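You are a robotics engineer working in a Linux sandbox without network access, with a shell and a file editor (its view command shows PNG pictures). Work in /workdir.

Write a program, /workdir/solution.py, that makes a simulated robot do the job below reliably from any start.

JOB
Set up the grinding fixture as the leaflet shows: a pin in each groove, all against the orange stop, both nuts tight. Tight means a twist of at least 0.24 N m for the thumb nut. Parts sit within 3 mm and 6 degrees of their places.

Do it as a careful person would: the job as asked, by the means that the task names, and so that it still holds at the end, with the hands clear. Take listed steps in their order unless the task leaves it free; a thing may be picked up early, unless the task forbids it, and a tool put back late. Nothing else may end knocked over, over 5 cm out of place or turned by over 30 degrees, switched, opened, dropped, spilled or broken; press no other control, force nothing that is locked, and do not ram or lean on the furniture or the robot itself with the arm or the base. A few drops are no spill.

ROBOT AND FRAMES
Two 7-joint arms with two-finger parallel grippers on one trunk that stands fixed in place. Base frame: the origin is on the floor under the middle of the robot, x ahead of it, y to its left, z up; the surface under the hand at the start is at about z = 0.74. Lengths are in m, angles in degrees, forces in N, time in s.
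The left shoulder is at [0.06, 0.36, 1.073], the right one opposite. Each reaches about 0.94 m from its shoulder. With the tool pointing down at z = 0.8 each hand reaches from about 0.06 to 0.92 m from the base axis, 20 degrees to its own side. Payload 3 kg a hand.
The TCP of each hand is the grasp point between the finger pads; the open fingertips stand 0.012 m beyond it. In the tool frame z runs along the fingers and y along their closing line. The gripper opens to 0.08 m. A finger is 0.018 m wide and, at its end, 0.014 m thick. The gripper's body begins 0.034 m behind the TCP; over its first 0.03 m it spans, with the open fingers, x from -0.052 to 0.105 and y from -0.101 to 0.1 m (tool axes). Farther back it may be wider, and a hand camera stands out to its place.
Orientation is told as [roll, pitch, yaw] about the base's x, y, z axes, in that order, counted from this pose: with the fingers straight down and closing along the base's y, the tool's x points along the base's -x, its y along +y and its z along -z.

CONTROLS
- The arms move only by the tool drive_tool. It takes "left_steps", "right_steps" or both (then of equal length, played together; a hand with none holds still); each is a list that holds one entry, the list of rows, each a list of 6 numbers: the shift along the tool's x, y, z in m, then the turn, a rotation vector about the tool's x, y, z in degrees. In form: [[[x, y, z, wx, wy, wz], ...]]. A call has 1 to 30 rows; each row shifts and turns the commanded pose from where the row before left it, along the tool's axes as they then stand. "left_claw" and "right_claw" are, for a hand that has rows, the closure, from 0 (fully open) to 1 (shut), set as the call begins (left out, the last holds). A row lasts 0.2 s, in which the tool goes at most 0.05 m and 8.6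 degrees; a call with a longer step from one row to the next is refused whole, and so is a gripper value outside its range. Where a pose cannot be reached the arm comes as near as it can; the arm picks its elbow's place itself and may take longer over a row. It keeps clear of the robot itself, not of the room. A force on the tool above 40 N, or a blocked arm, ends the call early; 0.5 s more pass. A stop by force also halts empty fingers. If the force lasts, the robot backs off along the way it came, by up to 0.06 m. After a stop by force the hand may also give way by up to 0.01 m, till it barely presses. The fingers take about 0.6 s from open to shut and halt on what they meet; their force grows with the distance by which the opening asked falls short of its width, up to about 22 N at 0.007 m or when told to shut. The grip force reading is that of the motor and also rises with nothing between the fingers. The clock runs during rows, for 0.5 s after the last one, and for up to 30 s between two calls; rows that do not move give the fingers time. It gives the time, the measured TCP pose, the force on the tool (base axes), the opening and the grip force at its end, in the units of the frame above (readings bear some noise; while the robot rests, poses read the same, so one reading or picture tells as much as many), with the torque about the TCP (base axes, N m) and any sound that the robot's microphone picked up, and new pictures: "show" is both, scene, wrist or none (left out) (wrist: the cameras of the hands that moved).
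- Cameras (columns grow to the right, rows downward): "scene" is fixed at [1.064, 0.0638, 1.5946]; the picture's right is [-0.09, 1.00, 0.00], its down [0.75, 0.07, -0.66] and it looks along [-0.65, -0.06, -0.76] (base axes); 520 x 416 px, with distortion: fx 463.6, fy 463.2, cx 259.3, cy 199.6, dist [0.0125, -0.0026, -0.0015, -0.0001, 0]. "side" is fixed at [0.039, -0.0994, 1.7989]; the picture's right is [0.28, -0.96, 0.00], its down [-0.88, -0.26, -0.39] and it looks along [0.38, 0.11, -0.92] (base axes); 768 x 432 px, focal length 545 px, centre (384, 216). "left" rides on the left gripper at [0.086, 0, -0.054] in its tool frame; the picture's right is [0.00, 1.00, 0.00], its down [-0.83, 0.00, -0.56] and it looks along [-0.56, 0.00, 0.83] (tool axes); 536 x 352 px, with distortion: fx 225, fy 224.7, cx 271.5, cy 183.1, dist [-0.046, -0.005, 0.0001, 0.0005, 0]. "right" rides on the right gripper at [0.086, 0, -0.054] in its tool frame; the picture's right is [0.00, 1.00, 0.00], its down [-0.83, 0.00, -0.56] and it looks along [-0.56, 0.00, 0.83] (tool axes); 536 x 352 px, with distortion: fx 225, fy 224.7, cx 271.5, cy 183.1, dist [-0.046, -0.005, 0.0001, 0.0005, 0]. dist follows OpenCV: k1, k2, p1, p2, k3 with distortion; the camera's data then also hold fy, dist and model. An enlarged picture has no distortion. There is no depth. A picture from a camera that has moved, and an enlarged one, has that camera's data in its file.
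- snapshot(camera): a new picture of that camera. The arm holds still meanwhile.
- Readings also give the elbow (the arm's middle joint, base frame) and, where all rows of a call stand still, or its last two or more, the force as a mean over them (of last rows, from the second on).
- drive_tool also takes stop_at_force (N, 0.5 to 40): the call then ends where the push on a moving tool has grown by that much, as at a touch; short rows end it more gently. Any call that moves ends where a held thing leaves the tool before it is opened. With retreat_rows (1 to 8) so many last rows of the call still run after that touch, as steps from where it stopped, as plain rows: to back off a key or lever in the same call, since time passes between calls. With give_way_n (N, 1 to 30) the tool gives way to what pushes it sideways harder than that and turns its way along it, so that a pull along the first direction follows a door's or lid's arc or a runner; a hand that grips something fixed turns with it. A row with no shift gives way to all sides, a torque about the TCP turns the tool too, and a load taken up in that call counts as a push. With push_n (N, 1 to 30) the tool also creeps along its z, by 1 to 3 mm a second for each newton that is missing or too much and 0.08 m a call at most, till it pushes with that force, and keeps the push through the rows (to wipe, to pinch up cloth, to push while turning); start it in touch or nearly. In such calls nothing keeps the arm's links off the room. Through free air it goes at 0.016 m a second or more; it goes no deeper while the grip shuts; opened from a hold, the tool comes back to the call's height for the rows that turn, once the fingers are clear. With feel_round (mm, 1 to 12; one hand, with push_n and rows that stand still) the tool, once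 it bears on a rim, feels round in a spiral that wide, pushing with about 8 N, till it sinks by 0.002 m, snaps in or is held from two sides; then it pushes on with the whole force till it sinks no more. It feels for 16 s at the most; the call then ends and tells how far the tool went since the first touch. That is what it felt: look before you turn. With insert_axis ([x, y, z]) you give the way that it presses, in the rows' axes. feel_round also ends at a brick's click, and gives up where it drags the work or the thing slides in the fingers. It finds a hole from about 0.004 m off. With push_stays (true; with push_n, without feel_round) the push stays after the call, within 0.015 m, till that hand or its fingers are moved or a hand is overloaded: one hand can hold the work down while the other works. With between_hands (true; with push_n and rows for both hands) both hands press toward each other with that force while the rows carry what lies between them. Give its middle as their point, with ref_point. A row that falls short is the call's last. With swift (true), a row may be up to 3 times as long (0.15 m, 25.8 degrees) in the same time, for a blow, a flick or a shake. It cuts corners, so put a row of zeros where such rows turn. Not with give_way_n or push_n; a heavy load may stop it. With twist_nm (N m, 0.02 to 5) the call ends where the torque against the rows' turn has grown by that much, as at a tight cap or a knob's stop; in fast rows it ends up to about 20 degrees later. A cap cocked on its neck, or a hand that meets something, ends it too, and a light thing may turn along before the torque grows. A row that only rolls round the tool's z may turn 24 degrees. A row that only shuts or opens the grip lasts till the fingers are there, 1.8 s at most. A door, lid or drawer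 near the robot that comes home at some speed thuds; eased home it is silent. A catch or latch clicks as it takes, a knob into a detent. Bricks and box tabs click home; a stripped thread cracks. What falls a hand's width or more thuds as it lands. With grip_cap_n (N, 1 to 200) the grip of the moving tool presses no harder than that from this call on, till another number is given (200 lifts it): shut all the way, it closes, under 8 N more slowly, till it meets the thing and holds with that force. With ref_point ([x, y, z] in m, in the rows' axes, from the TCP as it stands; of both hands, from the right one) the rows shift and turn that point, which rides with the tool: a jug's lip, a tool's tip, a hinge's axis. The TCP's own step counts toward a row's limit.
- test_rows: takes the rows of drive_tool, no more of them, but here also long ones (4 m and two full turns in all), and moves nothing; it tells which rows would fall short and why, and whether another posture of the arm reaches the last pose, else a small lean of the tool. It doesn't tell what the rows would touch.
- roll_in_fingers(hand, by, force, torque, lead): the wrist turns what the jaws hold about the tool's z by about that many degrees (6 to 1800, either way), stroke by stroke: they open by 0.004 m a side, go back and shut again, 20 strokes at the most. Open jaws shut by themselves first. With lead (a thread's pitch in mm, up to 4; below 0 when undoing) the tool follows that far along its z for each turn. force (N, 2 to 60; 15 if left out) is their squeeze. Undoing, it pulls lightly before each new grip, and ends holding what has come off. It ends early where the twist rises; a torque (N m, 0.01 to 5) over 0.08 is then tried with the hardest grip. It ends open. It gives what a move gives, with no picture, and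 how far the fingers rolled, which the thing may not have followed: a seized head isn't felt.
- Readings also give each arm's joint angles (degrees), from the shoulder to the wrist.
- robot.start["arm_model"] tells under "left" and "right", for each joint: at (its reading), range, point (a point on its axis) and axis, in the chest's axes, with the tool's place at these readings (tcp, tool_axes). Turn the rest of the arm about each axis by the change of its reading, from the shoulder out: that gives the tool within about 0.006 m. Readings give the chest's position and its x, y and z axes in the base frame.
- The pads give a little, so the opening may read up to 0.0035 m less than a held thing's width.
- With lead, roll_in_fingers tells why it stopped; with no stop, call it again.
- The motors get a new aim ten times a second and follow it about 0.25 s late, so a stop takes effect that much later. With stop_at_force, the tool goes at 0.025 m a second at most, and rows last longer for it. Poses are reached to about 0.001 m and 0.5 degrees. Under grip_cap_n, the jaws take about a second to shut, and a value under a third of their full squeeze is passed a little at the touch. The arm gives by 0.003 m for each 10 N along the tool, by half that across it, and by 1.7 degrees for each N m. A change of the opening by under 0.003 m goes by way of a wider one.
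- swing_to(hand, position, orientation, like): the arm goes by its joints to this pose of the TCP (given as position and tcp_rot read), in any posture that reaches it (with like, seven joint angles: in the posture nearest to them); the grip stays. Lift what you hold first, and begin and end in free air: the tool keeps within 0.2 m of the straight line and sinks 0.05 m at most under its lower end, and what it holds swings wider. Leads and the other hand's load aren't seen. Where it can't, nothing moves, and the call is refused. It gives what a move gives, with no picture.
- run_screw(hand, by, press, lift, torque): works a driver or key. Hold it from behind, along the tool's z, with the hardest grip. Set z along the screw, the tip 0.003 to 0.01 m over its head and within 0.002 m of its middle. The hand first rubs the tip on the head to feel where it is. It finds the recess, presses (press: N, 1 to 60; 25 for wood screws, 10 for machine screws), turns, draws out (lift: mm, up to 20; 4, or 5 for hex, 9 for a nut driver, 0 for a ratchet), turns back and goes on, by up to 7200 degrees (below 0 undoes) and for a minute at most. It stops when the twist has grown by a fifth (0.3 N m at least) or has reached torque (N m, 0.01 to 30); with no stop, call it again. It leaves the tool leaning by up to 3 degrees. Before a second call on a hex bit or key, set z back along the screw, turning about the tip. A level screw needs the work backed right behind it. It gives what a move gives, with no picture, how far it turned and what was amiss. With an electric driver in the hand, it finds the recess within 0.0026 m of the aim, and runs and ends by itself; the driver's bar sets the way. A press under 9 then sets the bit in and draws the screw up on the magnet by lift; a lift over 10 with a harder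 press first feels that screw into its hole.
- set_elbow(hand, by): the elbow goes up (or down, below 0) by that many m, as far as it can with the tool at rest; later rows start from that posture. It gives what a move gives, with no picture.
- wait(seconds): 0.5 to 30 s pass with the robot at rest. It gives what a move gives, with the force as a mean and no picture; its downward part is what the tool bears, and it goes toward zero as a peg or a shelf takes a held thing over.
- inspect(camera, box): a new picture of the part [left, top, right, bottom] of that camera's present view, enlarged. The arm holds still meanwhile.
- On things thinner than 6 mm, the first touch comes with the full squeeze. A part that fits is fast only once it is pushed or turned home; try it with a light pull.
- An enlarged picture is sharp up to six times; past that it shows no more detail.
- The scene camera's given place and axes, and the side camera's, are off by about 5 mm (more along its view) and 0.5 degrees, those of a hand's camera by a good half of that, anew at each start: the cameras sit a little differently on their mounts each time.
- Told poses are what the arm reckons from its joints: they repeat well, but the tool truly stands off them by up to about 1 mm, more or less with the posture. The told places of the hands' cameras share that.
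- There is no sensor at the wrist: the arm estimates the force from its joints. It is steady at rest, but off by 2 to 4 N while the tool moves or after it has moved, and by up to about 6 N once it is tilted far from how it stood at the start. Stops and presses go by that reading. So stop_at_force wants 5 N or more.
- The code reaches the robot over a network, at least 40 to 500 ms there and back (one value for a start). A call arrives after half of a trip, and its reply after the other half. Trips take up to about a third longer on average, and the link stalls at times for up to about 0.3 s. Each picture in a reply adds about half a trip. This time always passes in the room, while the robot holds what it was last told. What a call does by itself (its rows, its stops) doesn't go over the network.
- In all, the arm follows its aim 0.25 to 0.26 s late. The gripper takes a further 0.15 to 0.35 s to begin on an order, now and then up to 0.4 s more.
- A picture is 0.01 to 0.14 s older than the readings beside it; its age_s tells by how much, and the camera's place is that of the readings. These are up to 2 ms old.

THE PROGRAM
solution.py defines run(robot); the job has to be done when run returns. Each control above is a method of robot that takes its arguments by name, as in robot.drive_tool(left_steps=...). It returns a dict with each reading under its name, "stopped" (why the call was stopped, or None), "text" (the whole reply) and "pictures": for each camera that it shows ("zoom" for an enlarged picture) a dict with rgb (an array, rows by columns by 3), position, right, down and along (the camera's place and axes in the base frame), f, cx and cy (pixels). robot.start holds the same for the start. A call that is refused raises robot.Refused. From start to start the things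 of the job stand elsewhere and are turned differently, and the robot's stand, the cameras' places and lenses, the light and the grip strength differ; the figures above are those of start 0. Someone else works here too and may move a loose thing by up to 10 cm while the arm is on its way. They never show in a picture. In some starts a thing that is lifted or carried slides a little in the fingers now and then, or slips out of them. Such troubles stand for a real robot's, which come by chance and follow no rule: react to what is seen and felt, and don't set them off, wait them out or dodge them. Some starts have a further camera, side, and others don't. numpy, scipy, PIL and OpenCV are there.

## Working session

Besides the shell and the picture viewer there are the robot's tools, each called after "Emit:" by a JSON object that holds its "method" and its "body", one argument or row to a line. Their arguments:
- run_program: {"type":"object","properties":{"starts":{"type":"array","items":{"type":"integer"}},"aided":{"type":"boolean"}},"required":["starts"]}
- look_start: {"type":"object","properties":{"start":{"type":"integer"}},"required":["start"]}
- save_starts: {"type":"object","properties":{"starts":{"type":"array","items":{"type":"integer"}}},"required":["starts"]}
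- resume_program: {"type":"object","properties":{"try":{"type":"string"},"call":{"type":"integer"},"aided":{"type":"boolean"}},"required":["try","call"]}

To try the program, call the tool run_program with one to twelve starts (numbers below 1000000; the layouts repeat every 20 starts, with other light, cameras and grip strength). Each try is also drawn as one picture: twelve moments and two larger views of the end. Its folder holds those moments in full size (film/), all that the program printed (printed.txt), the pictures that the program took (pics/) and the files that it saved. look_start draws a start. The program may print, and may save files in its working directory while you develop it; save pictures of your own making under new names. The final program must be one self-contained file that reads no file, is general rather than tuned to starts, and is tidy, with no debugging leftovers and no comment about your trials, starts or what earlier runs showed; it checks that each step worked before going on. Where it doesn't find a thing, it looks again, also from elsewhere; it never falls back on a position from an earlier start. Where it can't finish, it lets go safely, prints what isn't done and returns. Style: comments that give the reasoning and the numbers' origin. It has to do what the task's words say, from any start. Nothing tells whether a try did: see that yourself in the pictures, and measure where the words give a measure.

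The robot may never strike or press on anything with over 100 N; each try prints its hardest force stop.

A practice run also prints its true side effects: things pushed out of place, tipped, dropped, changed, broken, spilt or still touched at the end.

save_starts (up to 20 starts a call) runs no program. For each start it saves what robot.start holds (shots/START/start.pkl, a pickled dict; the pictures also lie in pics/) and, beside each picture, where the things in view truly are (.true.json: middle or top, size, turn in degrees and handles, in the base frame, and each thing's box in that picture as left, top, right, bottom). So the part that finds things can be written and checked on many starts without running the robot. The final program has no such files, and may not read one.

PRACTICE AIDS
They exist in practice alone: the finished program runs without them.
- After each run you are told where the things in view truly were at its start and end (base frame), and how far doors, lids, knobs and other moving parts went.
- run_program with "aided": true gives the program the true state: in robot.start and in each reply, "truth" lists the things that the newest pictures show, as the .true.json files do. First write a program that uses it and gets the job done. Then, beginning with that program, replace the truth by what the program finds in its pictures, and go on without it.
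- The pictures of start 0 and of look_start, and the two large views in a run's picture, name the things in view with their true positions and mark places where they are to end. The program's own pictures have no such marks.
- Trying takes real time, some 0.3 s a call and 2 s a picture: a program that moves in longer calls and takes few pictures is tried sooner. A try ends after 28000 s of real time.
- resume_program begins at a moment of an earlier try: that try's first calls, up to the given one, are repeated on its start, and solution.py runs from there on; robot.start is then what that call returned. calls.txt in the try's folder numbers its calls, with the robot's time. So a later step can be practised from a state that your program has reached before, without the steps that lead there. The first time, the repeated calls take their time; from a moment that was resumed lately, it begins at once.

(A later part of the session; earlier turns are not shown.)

View /workdir/view/a.png

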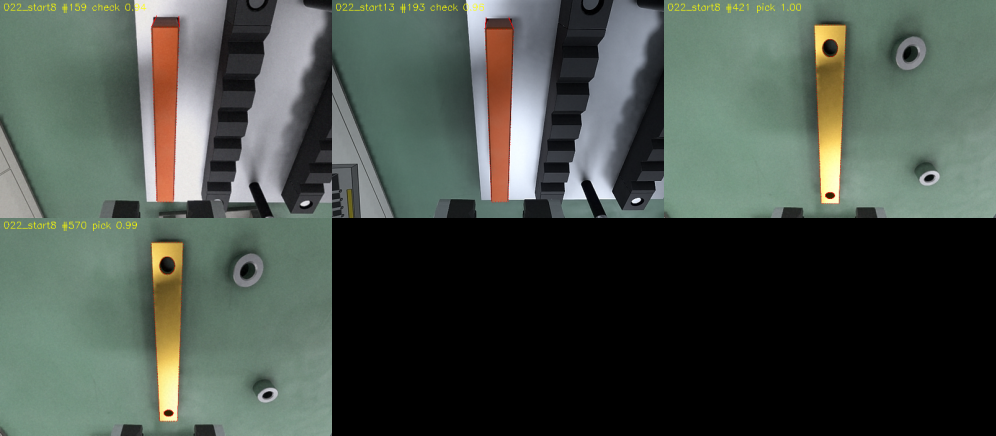

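```bash
cd /workdir && wc -l src/*.py && cat build.py edit.py lg && cat src/a_head.py
```

```text
   183 src/a_head.py
   169 src/b_shapes.py
   163 src/c_edges.py
   172 src/d_find.py
   167 src/e_hand.py
   177 src/f_plan.py
   283 src/g_place.py
   133 src/h_seek.py
   525 src/i_job.py
    35 src/z_dev.py
  2007 total
import sys,glob,re
final='final' in sys.argv
files=sorted(glob.glob('/workdir/src/[a-y]_*.py'))+([] if final else ['/workdir/src/z_dev.py'])
s=''.join(open(f).read() for f in files)
if final: s=''.join(l for l in s.splitlines(True) if not l.rstrip().endswith('# DEV'))
for a in sys.argv[1:]:
    if a.endswith('.py'): s+='\n'+open(a).read()
compile(s,'s','exec'); open('/workdir/solution.py','w').write(s); print(len(s.splitlines()),'lines')
def sub(f,a,b,n=1):
    s=open('/workdir/src/'+f).read(); assert s.count(a)>=1,(f,a[:60]); open('/workdir/src/'+f,'w').write(s.replace(a,b) if n==0 else s.replace(a,b,n))
def between(f,a,b,new):
    """replace from the start of a up to (not including) b"""
    s=open('/workdir/src/'+f).read(); i=s.index(a); j=s.index(b,i+len(a)) if b else len(s); open('/workdir/src/'+f,'w').write(s[:i]+new+s[j:])
#!/bin/bash
# lg run from to : compact log lines
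sed -n "$2,$3p" runs/$1/dev.txt | sed -E "s/ J \[.*E \[[^]]*\]//; s/stopped in row/STOP/; s/ \((left|right) hand\)//; s/the force on the tool changed by as much as was asked;/force/; s/'stop_at_force'/saf/; s/\{\}//; s/  +/ /g" | cut -c1-${4:-150}
"""Set up the grinding fixture in the order of the leaflet.

Dowels, vee bars, stop, pins, brass bar, collars, thumb nuts.  Only the two hand cameras are used:
they survey the table, are calibrated on the base plate, and measure each part on the table, in the
fingers and in its place by fitting its edges.  Lengths are in m, angles in degrees unless said.
"""
import itertools

import cv2
import numpy as np
from scipy.ndimage import maximum_filter1d
from scipy.optimize import least_squares
from scipy.spatial import ConvexHull
from scipy.spatial.transform import Rotation

TABLE = 0.740                    # height of the table, from the job's description
UP = np.array([0.0, 0.0, 1.0])


class Trouble(Exception):
    """A step did not work out; the message says how."""


# ---------------------------------------------------------------------------------------------
# Poses (4 x 4 matrices) and boxes
# ---------------------------------------------------------------------------------------------

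def shift(x=0.0, y=0.0, z=0.0):
    pose = np.eye(4)
    pose[:3, 3] = x, y, z
    return pose


def turn(x=0.0, y=0.0, z=0.0):
    """Turn by a rotation vector in degrees."""
    pose = np.eye(4)
    pose[:3, :3] = Rotation.from_rotvec([x, y, z], degrees=True).as_matrix()
    return pose


def flat(x, y, z, yaw=0.0):
    """Pose of something that stands level."""
    return shift(x, y, z) @ turn(z=yaw)


def raised(pose, by):
    return shift(z=by) @ pose


def inverse(pose):
    return np.linalg.inv(pose)


def apply(pose, points):
    return np.asarray(points, float) @ pose[:3, :3].T + pose[:3, 3]


def rotation_vector(pose):
    return Rotation.from_matrix(pose[:3, :3]).as_rotvec(degrees=True)


def heading(pose):
    """Direction of the pose's x axis, seen from above."""
    return np.degrees(np.arctan2(pose[1, 0], pose[0, 0]))


def wrap(angle, period=360.0):
    return (angle + period / 2) % period - period / 2


def unit(vectors):
    return vectors / (np.linalg.norm(vectors, axis=-1, keepdims=True) + 1e-12)


DOWNWARD = np.diag([-1.0, 1.0, -1.0, 1.0])       # the tool's axes at roll = pitch = yaw = 0


def tool_pose(position, yaw, lean=0.0):
    """The tool, turned about the vertical and leaning about its closing line."""
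    return flat(*position, yaw) @ turn(y=lean) @ DOWNWARD


def box(x, y, z):
    """A box from its three spans, as (pose of the middle, half sizes)."""
    spans = np.array([x, y, z], float)
    return shift(*spans.mean(1)), abs(spans[:, 1] - spans[:, 0]) / 2


def moved(pose, boxes):
    return [(pose @ middle, half) for middle, half in boxes]


def corners(boxes):
    signs = np.array(list(itertools.product((-1, 1), repeat=3)))
    return np.vstack([apply(middle, signs * half) for middle, half in boxes])


def clearance(first, second):
    """Least gap between two sets of boxes, by their separating axes (never over-estimated)."""
    if not first or not second:
        return 1.0
    (pose_a, half_a), (pose_b, half_b) = (map(np.array, zip(*boxes)) for boxes in (first, second))
    apart = pose_b[None, :, :3, 3] - pose_a[:, None, :3, 3]
    rough = np.linalg.norm(apart, axis=2) - np.add.outer(*(np.linalg.norm(h, axis=1) for h in (half_a, half_b)))
    i, j = np.nonzero(rough < 0.05)                # only near pairs are worth the exact test
    if len(i) == 0:
        return 0.05
    a, b = pose_a[i, :3, :3].transpose(0, 2, 1), pose_b[j, :3, :3].transpose(0, 2, 1)
    axes = unit(np.concatenate([a, b, np.cross(a[:, :, None], b[:, None]).reshape(-1, 9, 3)], 1))
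    gaps = abs(axes @ apart[i, j][..., None]) - abs(axes @ a.transpose(0, 2, 1)) @ half_a[i][..., None] \
        - abs(axes @ b.transpose(0, 2, 1)) @ half_b[j][..., None]
    gaps[np.linalg.norm(axes, axis=2) < 0.5] = -1.0      # parallel edges give no axis
    return min(0.05, gaps.max(1).min())


def entering(starts, ends, middle, half):
    """At what share of its way each line enters the box; infinite if it does not."""
    into = inverse(middle)
    starts = apply(into, starts)
    way = apply(into, ends) - starts + 1e-12
    low, high = (-half - starts) / way, (half - starts) / way
    enter, leave = np.minimum(low, high).max(-1), np.maximum(low, high).min(-1)
    return np.where((enter < leave) & (leave > 0), enter, np.inf)


def hidden(eye, points, boxes):
    """Which of the points have one of the boxes between them and the eye."""
    return np.any([entering(eye, points, *each) < 1 for each in boxes], 0)


def surface(boxes, spacing=0.011):
    """Points all over the faces of the boxes."""
    points = []
    for middle, half in boxes:
        grid = np.array(list(itertools.product(*(np.linspace(-1, 1, int(2 * h / spacing) + 2) for h in half))))
        points.append(apply(middle, grid[abs(grid).max(1) == 1] * half))
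    return np.vstack(points)


class Relief:
    """The heights of the things on the table, each widened by a margin, on a 4 mm grid."""
    CELL, CORNER, SIZE = 0.004, np.array([-0.1, -0.9]), (360, 450)

    def __init__(self, boxes, margin):
        self.heights = np.full(self.SIZE, TABLE)
        for middle, half in boxes:
            half = half + margin * (1 - abs(middle[2, :3]))
            cells = self.cells(corners([(middle, half)]))
            i, j = np.mgrid[cells[0].min():cells[0].max() + 1, cells[1].min():cells[1].max() + 1]
            floor = np.dstack([np.dstack([i, j]) * self.CELL + self.CORNER, np.full(i.shape, TABLE)])
            self.heights[i, j] = np.maximum(self.heights[i, j], TABLE + 1 - entering(floor + UP, floor, middle, half))

    def cells(self, points):
        cells = np.clip(np.rint((points[..., :2] - self.CORNER) / self.CELL).astype(int), 0, np.array(self.SIZE) - 1)
        return cells[..., 0], cells[..., 1]

    def under(self, points):
        return self.heights[self.cells(points)]

    def lift(self, points):
        """By how much a set of points has to rise to lie on top of all things."""
        return (self.under(points) - points[..., 2]).max(-1)


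def finger_boxes(opening):
    """The fingers in the tool frame: 14 mm thick at the pads, 26 mm thick farther up."""
    inner = opening / 2
    return [box((-wide, wide), (side * inner, side * (inner + thick)), z)
            for side in (-1, 1)
            for wide, thick, z in ((0.009, 0.0145, (-0.005, 0.012)), (0.010, 0.0205, (-0.013, -0.005)),
                                   (0.0105, 0.026, (-0.034, -0.013)))]


# The rest of the hand in the tool frame: body, connector, camera, wrist with its lug.
HAND_BODY = [box((-0.021, 0.021), (-0.102, 0.102), (-0.110, -0.034)),
             box((-0.052, -0.020), (-0.017, 0.017), (-0.080, -0.043)),
             box((0.020, 0.108), (-0.015, 0.015), (-0.085, -0.047)),
             box((-0.050, 0.050), (-0.090, 0.090), (-0.160, -0.107)),
             box((-0.060, 0.060), (-0.060, 0.060), (-0.280, -0.160))]


def hand_boxes(tool, opening):
    return moved(tool, finger_boxes(opening) + HAND_BODY)
```

```bash
cd /workdir && cat src/i_job.py
```

```text
# ---------------------------------------------------------------------------------------------
# Handling parts
# ---------------------------------------------------------------------------------------------

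def ends_show(view, shape, pose):
    """A bar that was shifted along its length still fits most of its edges, but leaves one end bare."""
    ends = view.project(apply(pose, [(a * (shape.size[0] / 2 - 0.004), 0, shape.size[2]) for a in (-1, 1)]))
    return not (view.inside(ends) & (sample(colour_classes(view), ends[None])[0, :, BARE] > 0.8)).any()


class Handling(Workplace):
    def take(self, hand, part, pose, grip):
        """Shut the fingers, which are round the part."""
        shape = part.shape
        hand.set_fingers(0)
        if not hand.holds(shape):
            hand.set_fingers(shape.size[1] + 2 * PLAY)
            part.lose(pose)
            raise Trouble("the fingers missed the %s" % shape.name)
        # The pads have brought the part to their middle and, if it is long, into line.
        held = inverse(hand.pose) @ pose
        middle = apply(held, grip[:3, 3])
        hand.held = shift(y=-middle[1]) @ held if shape.round else shift(middle[0], 0, middle[2]) @ inverse(grip)
        hand.part, part.pose, part.hand, part.grip = part, None, hand, grip

    def pick(self, part, plan):
        """Measure the part from above and from near by, and take it."""
        hand, shape, pose = plan.hand, part.shape, plan.pick
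        others, turning, views = self.blockers(part), 0 if shape.round else 3, []

        def measure(margin, reach):
            views.append(hand.look_at(shape, pose, margin))
            start, _ = search_pose(views[-1], shape, pose, reach, others)
            spread = (0.002, 0.002, 0.0003 if pose[2, 3] < TABLE + 0.002 else 0.0007, 0, 0, turning)
            fitted, _ = fit_pose(views, shape, start, spread, others)
            share = fit_pose(views[-1:], shape, fitted, spread, others, windows=(0.4, 0.3))[1]
            keep('pick', views[-1:], shape.kind, fitted @ shape.upright, share=share)  # DEV
            dev('LOOK%d' % len(views), shape.name, share, delta(pose, fitted))  # DEV
            if share < SEEN or (shape in (VEE, BRASS, STOP) and not ends_show(views[-1], shape, fitted)):
                part.lose(pose)
                raise Trouble("the %s is not where it was" % shape.name)
            return fitted

        dev('PLAN', shape.name, hand.side, plan.cost, plan.grip[:3, 3] * 1e3, 'lean', np.degrees(np.arcsin(-plan.grip[0, 2])), 'at', pose[:3, 3] * 1e3)  # DEV
        self.travel(hand, over(pose @ plan.grip, corners(part.boxes)[:, 2].max() + 0.01), shape.size[1] + 2 * PLAY)
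        pose = measure(0.012, (0.001, 0.002, 0, 0, 0, 1) if shape is PIN else (0.007, 0.007, 0, 0, 0, turning))
        if hand.move(raised(pose @ plan.grip, 0.028)):
            raise Trouble("the hand met something above the %s" % shape.name)
        part.pose = pose = measure(0.004, (0,) * 6)
        if hand.move(pose @ plan.grip, step=0.01, stop_at_force=10):
            part.lose(pose)
            raise Trouble("the hand met something at the %s" % shape.name)
        self.take(hand, part, pose, plan.grip)

    def still_in_grip(self, hand):
        """Measure the part's pose in the fingers, where it may have slid down or tilted; False if too far."""
        shape, expected = hand.part.shape, hand.pose @ hand.held
        view = hand.look_at(shape, expected, 0.012)
        slid, _ = max((search_pose(view, shape, raised(hand.pose @ turn(y=tilt) @ hand.held, -0.006), (0, 0, 0.006, 0, 0, 0))
                       for tilt in ((0,) if shape.round else np.arange(-8, 8.1, 0.5))), key=lambda each: each[1])
        spread = (0.0005, 0.001, 0.0005, 0.5, 1, 0 if shape.round else 2)
        fits = [fit_pose([view], shape, start, spread, windows=(1, 0.7, 0.5, 0.4, 0.4)) for start in (expected, slid)]
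        pose, share = fits[int(fits[1][1] > fits[0][1] + 0.05)]
        keep('held', [view], shape, pose, share=share, prior=expected)  # DEV
        dev('HELD', shape.name, fits[0][1], fits[1][1], delta(expected, pose))  # DEV
        if share < 0.4:
            return False
        hand.held = inverse(hand.pose) @ pose
        change = hand.held @ hand.part.grip
        return np.linalg.norm(change[:3, 3]) < 0.008 and np.linalg.norm(rotation_vector(change)) < 4

    def let_go(self, hand):
        part, hand.part = hand.part, None
        part.pose = hand.pose @ hand.held
        hand.set_fingers(part.shape.size[1] + 2 * PLAY)

    def free_places(self, shape, near):
        """Poses on the bare table with room for the fingers all round, the handiest first."""
        relief, hull = Relief(self.obstacles(), 0.028), surface(shape.boxes)
        spots = itertools.product(np.arange(0.33, 0.80, 0.025), np.arange(-0.5, 0.51, 0.025))
        plate = self.fixed[PLATE][:2, 3]
        for spot in sorted(spots, key=lambda xy: np.linalg.norm(xy - near[:2]) + 0.7 * np.linalg.norm(xy - plate)):
            for yaw in (0,) if shape.round else (0, 90, 45, 135):
                pose = flat(*spot, TABLE, yaw)
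                points = apply(pose, hull)
                if relief.under(points).max() == TABLE and self.inland(points).min() > 0.025:
                    yield pose

    def put_down(self, hand, goal=None):
        """Set the held part on a free bit of table; with a goal, on one from where it can be fitted."""
        part, grip, obstacles = hand.part, inverse(hand.held), self.obstacles()
        shape = part.shape
        # Fingertips that reach under the part meet the table first.
        grip = raised(grip, max(0, 0.0005 - corners(hand_boxes(grip, 0)[:6])[:, 2].min()))
        options = []
        for place in itertools.islice(self.free_places(shape, (hand.pose @ hand.held)[:3, 3]), 300):
            turns = [place @ turn(z=yaw) for yaw in range(0, 360, 15 if shape.round else 180)]
            cost, place = easiest(hand, shape, turns, grip, obstacles)
            if goal is not None and cost < np.inf:
                cost += plan_move(self.hands, shape, place, goal, obstacles).cost / 2
            options.append((cost + len(options) / 20, place))
            if min(cost for cost, _ in options) < 2 + len(options) / 20:
                break
        cost, place = min(options, key=lambda option: option[0], default=(np.inf, None))
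        if cost == np.inf:
            raise Trouble("there is no room to put the %s down" % shape.name)
        dev('PUT', shape.name, cost, len(options), place[:3, 3] * 1e3, heading(place))  # DEV
        self.travel(hand, raised(place @ grip, CARRY_HEIGHT))
        hand.move(raised(place @ grip, -0.002), step=0.002, stop_at_force=6)
        self.let_go(hand)
        part.pose = flat(*part.pose[:2, 3], TABLE, heading(part.pose))
        hand.move(over(hand.pose, corners(part.boxes)[:, 2].max() + 0.01))

    def nudge(self, part, plan, opening):
        """Push the part over the table; the fingers start 2 mm from it."""
        hand = plan.hand
        self.travel(hand, over(plan.pick @ plan.grip), opening)
        view = hand.look_at(part.shape, part.pose, 0.012)
        pose, _ = search_pose(view, part.shape, part.pose, (0.005, 0.005, 0, 0, 0, 3), self.blockers(part))
        pose, share = fit_pose([view], part.shape, pose, (0.002, 0.002, 0, 0, 0, 2), self.blockers(part))
        keep('nudge', [view], part.shape.kind, pose @ part.shape.upright, share=share)  # DEV
        dev('NUDGE', part.shape.name, hand.side, plan.cost, share, delta(part.pose, pose), delta(plan.pick, plan.place))  # DEV
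        way = plan.place[:3, 3] - plan.pick[:3, 3]
        if share < SEEN or hand.move(raised(pose @ plan.grip, 0.03)) \
                or hand.move(pose @ plan.grip, step=0.005, stop_at_force=8) \
                or hand.move(shift(*way + 0.002 * unit(way)) @ pose @ plan.grip, step=0.005, stop_at_force=12):
            part.lose(part.pose)
            raise Trouble("the %s could not be pushed clear" % part.shape.name)
        part.pose = shift(*way) @ pose
        hand.move(shift(*-0.003 * unit(way)) @ hand.pose, over(hand.pose))

    def shift_aside(self, part, goal=None):
        """Bring a part that cannot be fitted from where it lies to a better place, or clear the way to it."""
        obstacles = self.obstacles(part)
        plan = plan_move(self.hands, part.shape, part.pose, None, obstacles)
        if plan.cost > 8 and part.pose[2, 3] < TABLE + 0.001:
            push, opening = plan_nudge(self.hands, part.shape, part.pose, obstacles,
                                       lambda pose: self.inland(corners(moved(pose, part.shape.boxes))).min() > 0.01)
            if push.cost < plan.cost + 8:
                return self.nudge(part, push, opening)
        if plan.hand:
            self.pick(part, plan)
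            return self.put_down(plan.hand, goal)
        loose = [each for each in self.parts if each is not part and each.boxes and not each.placed]
        for neighbour in sorted(loose, key=lambda each: clearance(each.boxes, part.boxes))[:3]:
            plan = plan_move(self.hands, neighbour.shape, neighbour.pose, None, self.obstacles(neighbour))
            if plan.hand and clearance(neighbour.boxes, part.boxes) < 0.03:
                self.pick(neighbour, plan)
                return self.put_down(plan.hand)
        part.lose(part.pose)
        raise Trouble("no hand can get at the %s" % part.shape.name)

    def turn_over(self, part):
        """Give a fallen part a quarter turn toward the right way up."""
        if part.shape.size[2] > 0.1 and abs(part.shape.upright[1, 2]) > 0.5:
            # A bar on its end has to be taken by the faces that are to be its sides.
            part.shape = part.shape.kind.tipped(turn(z=90) @ turn(*rotation_vector(part.shape.upright)))
            part.pose = part.pose @ turn(z=-90)
        shape, obstacles, options = part.shape, self.obstacles(part), []
        for rank, (grip, after, frame) in enumerate(quarter_turns(shape)):
            for hand in self.hands:
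                cost, pose = easiest(hand, shape, likenesses(shape, part.pose), grip, obstacles)
                options.append((cost + rank / 10, Plan(cost, hand, grip, pose), after, frame))
        cost, plan, after, frame = min(options, key=lambda option: option[0])
        if cost == np.inf or part.pose[2, 2] < 0.997:
            return self.shift_aside(part)
        self.pick(part, plan)
        part.shape, plan.hand.held = after, plan.hand.held @ frame
        self.put_down(plan.hand)


# ---------------------------------------------------------------------------------------------
# The job
# ---------------------------------------------------------------------------------------------

HOLE_DEPTH = 0.012                               # of the dowel holes and of the slot
PIN_BED = 0.0179                                 # height of a pin's underside in its grooves
BRASS_BED = PIN_BED + 2 * PIN_RADIUS
COLLAR_BED = BRASS_BED + BRASS.size[2]
NUT_BED = COLLAR_BED + COLLAR.size[2]
PIN_SHORT = 0.022        # a pin is laid this far short of the stop, so that the fingers miss the other pins
THREAD = 0.0015                                  # pitch of the M10 studs
STROKE = 280                                     # the turn that the wrist makes at one grip
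NUT_OPENING = 0.046
MOVES, SETBACKS = 12, 25                         # allowed for one part, and for the whole job


class Spot:
    """A place in the fixture: its pose in the plate's frame, and how high above that a part first engages."""

    def __init__(self, kind, pose, entry):
        self.kind, self.pose, self.entry = kind, pose, entry
        self.part, self.moves = None, 0

    @property
    def filled(self):
        return self.part is not None and self.part.placed


def leaflet_order():
    sides = (-STUD_Y, STUD_Y)
    return [Spot(DOWEL, flat(x, y, -HOLE_DEPTH), HOLE_DEPTH) for x in (VEE_X, -VEE_X) for y in sides] \
        + [Spot(VEE, flat(x, 0, 0, 90), DOWEL.size[2] - HOLE_DEPTH) for x in (VEE_X, -VEE_X)] \
        + [Spot(STOP, flat(SLOT_X, 0, -HOLE_DEPTH, 90), HOLE_DEPTH)] \
        + [Spot(PIN, flat(SLOT_X - STOP.size[1] / 2 - PIN_LENGTH / 2, y, PIN_BED), 0.003) for y in GROOVES] \
        + [Spot(BRASS, flat(0, 0, BRASS_BED, 90), STUD_TOP - BRASS_BED)] \
        + [Spot(COLLAR, flat(0, y, COLLAR_BED), STUD_TOP - COLLAR_BED) for y in sides] \
        + [Spot(NUT, flat(0, y, NUT_BED), STUD_TOP - NUT_BED) for y in sides]


def deviation(part, goal):
    """How far the ends of the part's axis are from their places, along each of the goal's axes."""
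    length, _, height = part.shape.size
    ends = np.array([(0, 0, 0), (0, 0, height)] if part.shape.round else [(-length / 2, 0, 0), (length / 2, 0, 0)])
    return min((abs(apply(inverse(goal) @ part.pose @ turn(z=yaw), ends) - ends).max(0) for yaw in (0, 180)),
               key=np.linalg.norm)


class Job(Handling):
    def __init__(self, robot):
        super().__init__(robot)
        self.spots = leaflet_order()
        # Both nuts are made snug before either is made tight, so that the brass bar stays level.
        self.tightening = list(itertools.product((False, True), reversed(self.spots_for(NUT))))
        self.upset = self.rack_measured = self.pins_checked = False

    def spots_for(self, kind):
        return [spot for spot in self.spots if spot.kind is kind]

    def goal(self, spot):
        return self.fixed[PLATE] @ spot.pose

    def lay(self, spot):
        """Where the part is let go of."""
        return self.goal(spot) @ shift(x=-PIN_SHORT if spot.kind is PIN else 0)

    def insert(self, hand, goal, entry):
        """Lower the held part into the goal; entry is how high above that it first engages."""
        shape = hand.part.shape
        seat = goal @ inverse(hand.held)
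        for height in (0.007, 0.002):    # the second step takes up what the first one missed
            hand.move(raised(seat, entry + height))
        dev('ABOVE', delta(raised(goal, entry + height), hand.pose @ hand.held))  # DEV
        # A nut only slides on as far as the first turn of the thread.
        allowed = entry - 0.0028 if shape is NUT else 0.0015

        def seated():
            dev('SEAT', shape.name, delta(goal, hand.pose @ hand.held))  # DEV
            return hand.pose[2, 3] - seat[2, 3] < allowed

        if shape is PIN:
            hand.move(seat, step=0.002, stop_at_force=8)
            return seated()
        for force in (8, 18):
            hand.move(raised(seat, -0.004), step=0.002, stop_at_force=force)
            if seated():
                return True
        hand.call([STILL] * 3, push_n=15, feel_round=2, insert_axis=(-UP @ hand.pose[:3, :3]).tolist())
        if not seated() and hand.pose[2, 3] - seat[2, 3] < entry - 0.003:
            hand.move(raised(shift(*(hand.pose - seat)[:2, 3]) @ seat, -0.004), step=0.002, stop_at_force=12)
        return seated()

    def confirm(self, hand, part, goal):
        """Look whether the part, let go of, lies in the goal."""
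        shape = part.shape
        hand.move(over(hand.pose))
        view = hand.look_at(shape, goal)
        part.pose, share = fit_pose([view], shape, goal, (0.001, 0.001, 0.001, 1, 1, 0 if shape.round else 2),
                                    self.blockers(part))
        keep('check', [view], shape, part.pose, share=share, prior=goal)  # DEV
        dev('CHECK', shape.name, share, delta(goal, part.pose))  # DEV
        if share < SEEN or deviation(part, goal).max() > 0.0025:
            part.lose(goal)
            raise Trouble("the %s is not in its place" % shape.name)
        part.placed = True

    def choose_part(self, spot):
        """Of the loose parts of the spot's kind, the one that is easiest to bring there."""
        lay = self.lay(spot)
        loose = [part for part in self.parts if part.shape.kind is spot.kind
                 and not any(other.part is part for other in self.spots)]
        if not loose:                    # the survey missed it, so it has to be sought
            loose = [Part(spot.kind, None)]
            loose[0].lose(lay)
            self.parts += loose
        return min(loose, key=lambda part: 200 if part.pose is None or part.shape is not spot.kind else
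                   min(99, plan_move(self.hands, part.shape, part.pose, lay, self.obstacles(part)).cost)
                   + np.linalg.norm(part.pose[:3, 3] - lay[:3, 3]))

    def advance(self, spot):
        """Make one move toward having the spot filled."""
        part, lay = spot.part, self.lay(spot)
        if part.shape is not spot.kind:
            return self.turn_over(part)
        if part.hand and self.finish_in_place(spot):
            return None
        plan = plan_move(self.hands, spot.kind, part.pose, lay, self.obstacles(part))
        if plan.hand is None or part.pose[2, 2] < 0.997:
            return self.shift_aside(part, lay)
        hand = plan.hand
        self.pick(part, plan)
        self.travel(hand, raised(plan.place @ inverse(hand.held), spot.entry + CARRY_HEIGHT))
        for _ in range(2):
            if not self.still_in_grip(hand):
                break
            if self.insert(hand, plan.place, spot.entry):
                self.let_go(hand)
                if spot.kind is NUT:
                    return self.run_down(part, plan.place)
                if spot.kind is PIN:
                    return self.push_home(spot)
                return self.confirm(hand, part, plan.place)
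            hand.move(raised(plan.place @ inverse(hand.held), spot.entry + 0.014), step=0.01)
        self.put_down(hand, lay)
        raise Trouble("the %s did not go in as it was held" % spot.kind.name)

    def finish_in_place(self, spot):
        """A part that was lost from sight may be in its place after all; returns whether it was."""
        part, goal = spot.part, self.goal(spot)
        along, across, height = deviation(part, goal)
        if spot.kind is NUT and max(along, across) < 0.002 and height < spot.entry:
            self.travel(part.hand, raised(self.nut_tool(part), 0.03), NUT_OPENING)
            self.run_down(part, goal)
        elif spot.kind is PIN and max(across, height) < 0.002 and along < 0.04:
            self.push_home(spot, afresh=True)
        else:
            part.placed = max(along, across, height) < 0.002
        return part.placed

    # -- pins -----------------------------------------------------------------------------------

    def gap(self, pin):
        """Between the pin's tip and the stop."""
        stop = self.spots_for(STOP)[0].part
        return abs(apply(inverse(stop.pose) @ pin.pose, (0, 0, PIN_RADIUS))[1]) - (PIN_LENGTH + STOP.size[1]) / 2

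    def push_home(self, spot, afresh=False):
        """Push a laid pin along its grooves with the shut fingers till it touches the stop.

        The way is measured rather than felt: the least force that the arm feels would tilt the stop.
        """
        pin, hand, goal, gap = spot.part, spot.part.hand, self.goal(spot), self.gap(spot.part)
        tool = pin.grip if afresh else inverse(goal) @ hand.pose
        pads = apply(tool, surface(finger_boxes(0)[::3], 0.001))
        front = pads[abs(pads[:, 2] - PIN_RADIUS) < 0.0026, 0].max()
        end = (inverse(goal) @ pin.pose)[0, 3] - PIN_LENGTH / 2
        behind, home = (goal @ shift(x=end - front + way) @ tool for way in (-0.006, gap + 0.0005))
        if afresh:
            self.travel(hand, over(behind), 0)
        if hand.move(behind, step=0.01, stop_at_force=10):
            pin.lose(goal)
            raise Trouble("the fingers met something behind the pin")
        hand.set_fingers(0)
        hand.move(home, step=0.004, stop_at_force=8)
        dev('PUSH', gap * 1e3, delta(home, hand.pose))  # DEV
        hand.move(shift(*-0.006 * goal[:3, 0]) @ hand.pose)
        self.confirm(hand, pin, goal)

    def check_pins(self):
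        """Measure all gaps anew and close what is open, since the stop has play in its slot."""
        stop, spots = self.spots_for(STOP)[0].part, self.spots_for(PIN)
        for last in (False, False, True):
            views = self.look_round(apply(self.fixed[PLATE], (0.01, 0, PIN_BED)), 0.09, 3)
            stop.pose, share = fit_pose(views, STOP, stop.pose, (0.001, 0.001, 0.0003, 3, 0.3, 0.5), self.blockers(stop))
            keep('pins', views, STOP, stop.pose, share=share, pins=[s.part.pose for s in spots], plate_pose=self.fixed[PLATE])  # DEV
            dev('STOP', share, delta(self.goal(self.spots_for(STOP)[0]), stop.pose))  # DEV
            for spot in spots:
                others = self.blockers(spot.part)
                spot.part.pose, share = max((fit_pose(views, PIN, self.goal(spot) @ shift(x=x), (0.002, 0.0003, 0.0003, 0, 0, 0), others)
                                             for x in np.arange(-0.012, 0.002, 0.0015)), key=lambda fit: fit[1])
                dev('GAP', share, self.gap(spot.part) * 1e3, delta(self.goal(spot), spot.part.pose))  # DEV
            short = [spot for spot in spots if self.gap(spot.part) > (0.002 if last else 0.0008)]
            if not short:
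                return
            if last:
                raise Trouble("a pin does not stay against the stop")
            for spot in short:
                self.push_home(spot, afresh=True)

    # -- nuts -----------------------------------------------------------------------------------

    def nut_tool(self, nut):
        """The tool round the nut, wound back to 140 degrees before the middle of the wrist's range."""
        position = apply(nut.pose, (0, 0, GRIPS[NUT][0][0] + 0.012))
        return tool_pose(position, nut.hand.wrist(tool_pose(position, 0))[2] - nut.hand.sign * 45 + 140)

    def stroke(self, nut, angle, pace, twist=None):
        """Grip the nut anew and turn it clockwise, by pace degrees a row; returns whether the twist ended that."""
        hand = nut.hand
        if hand.opening < NUT_OPENING - 0.002:
            hand.set_fingers(NUT_OPENING)
        hand.move(self.nut_tool(nut))
        hand.set_fingers(0)
        if not hand.holds(NUT):
            hand.set_fingers(NUT_OPENING)
            nut.lose(nut.pose)
            raise Trouble("the thumb nut is not between the fingers")
        count = int(np.ceil(angle / pace))
        before = hand.yaw(hand.pose)  # DEV
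        stopped = hand.call([[0, 0, THREAD * angle / 360 / count, 0, 0, angle / count]] * count + [STILL] * 2,
                            **({"twist_nm": twist} if twist else {}))
        dev('TURN', angle, before - hand.yaw(hand.pose), hand.reading[hand.side + '_moment'], hand.reading[hand.side + '_finger_force'], bool(stopped))  # DEV
        return "torque" in (stopped or "")

    def run_down(self, nut, seat):
        """Screw the nut down to its collar, but no farther: tightened alone it would tip the brass bar."""
        hand, gap = nut.hand, nut.pose[2, 3] - seat[2, 3]
        nut.pose = raised(seat, gap)
        for _ in range(3):
            strokes = int(np.ceil((gap - 0.0004) / THREAD * 360 / STROKE))
            for _ in range(strokes):
                self.stroke(nut, (gap - 0.0004) / THREAD * 360 / strokes, 20)
                nut.pose = raised(nut.pose, -(gap - 0.0004) / strokes)
            hand.set_fingers(0.07)
            hand.move(raised(hand.pose, 0.02))
            view = hand.look_at(NUT, nut.pose, 0.014)
            pose, _ = search_pose(view, NUT, raised(seat, 0.005), (0, 0, 0.008, 0, 0, 0), pitch=0.0005)
            pose, share = fit_pose([view], NUT, pose, (0.0002, 0.0002, 0.001, 0, 0, 0))
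            keep('nut', [view], NUT, pose, share=share, prior=seat)  # DEV
            dev('NUT', share, delta(seat, nut.pose), delta(seat, pose))  # DEV
            gap = pose[2, 3] - seat[2, 3]
            nut.pose = raised(seat, gap)
            if share < SEEN:
                break
            if gap < 0.0016:
                nut.pose, nut.placed = seat, True
                return
        nut.lose(seat)
        raise Trouble("the thumb nut does not run down")

    def tighten(self, nut, fully):
        """Turn the nut till the twist rises; if fully, first as far as the pads can take it.

        The pads slip at 0.3 to 0.4 N m, which is over the 0.24 N m asked for and does the thread no harm.
        """
        hand = nut.hand
        self.travel(hand, raised(self.nut_tool(nut), 0.03), NUT_OPENING)
        for _ in range(4):
            if fully:
                self.stroke(nut, 100, 5)
            tight = self.stroke(nut, 60 if fully else STROKE / 2, 5, 0.28)
            if tight:
                break
        hand.set_fingers(NUT_OPENING)
        hand.move(over(hand.pose))
        if fully and not tight:
            raise Trouble("a thumb nut does not come tight")

    # -- the whole ------------------------------------------------------------------------------

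    def recover(self):
        """After a setback: empty the hands, and find out where the fixture and all parts are now."""
        for hand in self.hands:
            if hand.part:
                self.put_down(hand)
        self.rack_measured = self.pins_checked = False
        self.measure_fixture()
        for spot in self.spots:
            if spot.part and spot.part.pose is None:
                seats = [raised(self.goal(spot), height) for height in np.arange(0, spot.entry, 0.003)]
                seek(self, spot.part, seats + [self.lay(spot)])
        self.upset = False

    def step(self):
        """Do what is next, going by how things stand."""
        spot = next((spot for spot in self.spots if not spot.filled), None)
        if self.table is None:
            self.find_everything()
            self.upset = False
        elif self.upset:
            self.recover()
        elif spot and spot.kind is PIN and not self.rack_measured:
            self.measure_rack()
            self.rack_measured = True
        elif (not spot or spot.kind in (BRASS, COLLAR, NUT)) and not self.pins_checked:
            self.check_pins()
            self.pins_checked = True
        elif spot:
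            spot.part, spot.moves = spot.part or self.choose_part(spot), spot.moves + 1
            area = moved(self.fixed[PLATE], [box(PLATE_X, PLATE_Y, (0, STUD_TOP))])
            strays = [part for part in self.parts
                      if not part.placed and part is not spot.part and clearance(part.boxes, area) < -0.002]
            if spot.part.pose is None:
                self.recover()
            elif strays:
                self.shift_aside(strays[0])
            else:
                self.advance(spot)
        else:
            fully, spot = self.tightening[0]
            dev('TIGHTEN at call', DEV_CALLS[0])  # DEV
            self.tighten(spot.part, fully)
            self.tightening.pop(0)

    def work(self):
        setbacks = 0
        while self.tightening and setbacks < SETBACKS and max(spot.moves for spot in self.spots) <= MOVES:
            try:
                self.step()
            except (Trouble, self.robot.Refused) as trouble:
                print("Setback: %s." % trouble)
                dev('TROUBLE', trouble)  # DEV
                setbacks, self.upset = setbacks + 1, True

    def withdraw(self):
        """Leave nothing in the hands, and take them away from the table."""
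        for hand in sorted(self.hands, key=lambda each: each.part is None):
            try:
                if hand.part:
                    self.put_down(hand)
                self.park(hand)
            except (Trouble, self.robot.Refused) as trouble:
                print("Could not withdraw the %s hand: %s." % (hand.side, trouble))


def run(robot):
    job = Job(robot)
    job.work()
    job.withdraw()
    missing = [spot.kind.name for spot in job.spots if not spot.filled]
    if missing:
        print("Not done: these are not fitted: %s." % ", ".join(missing))
    print("Not done: the nuts are not tight." if job.tightening else "The fixture is set up.")
```

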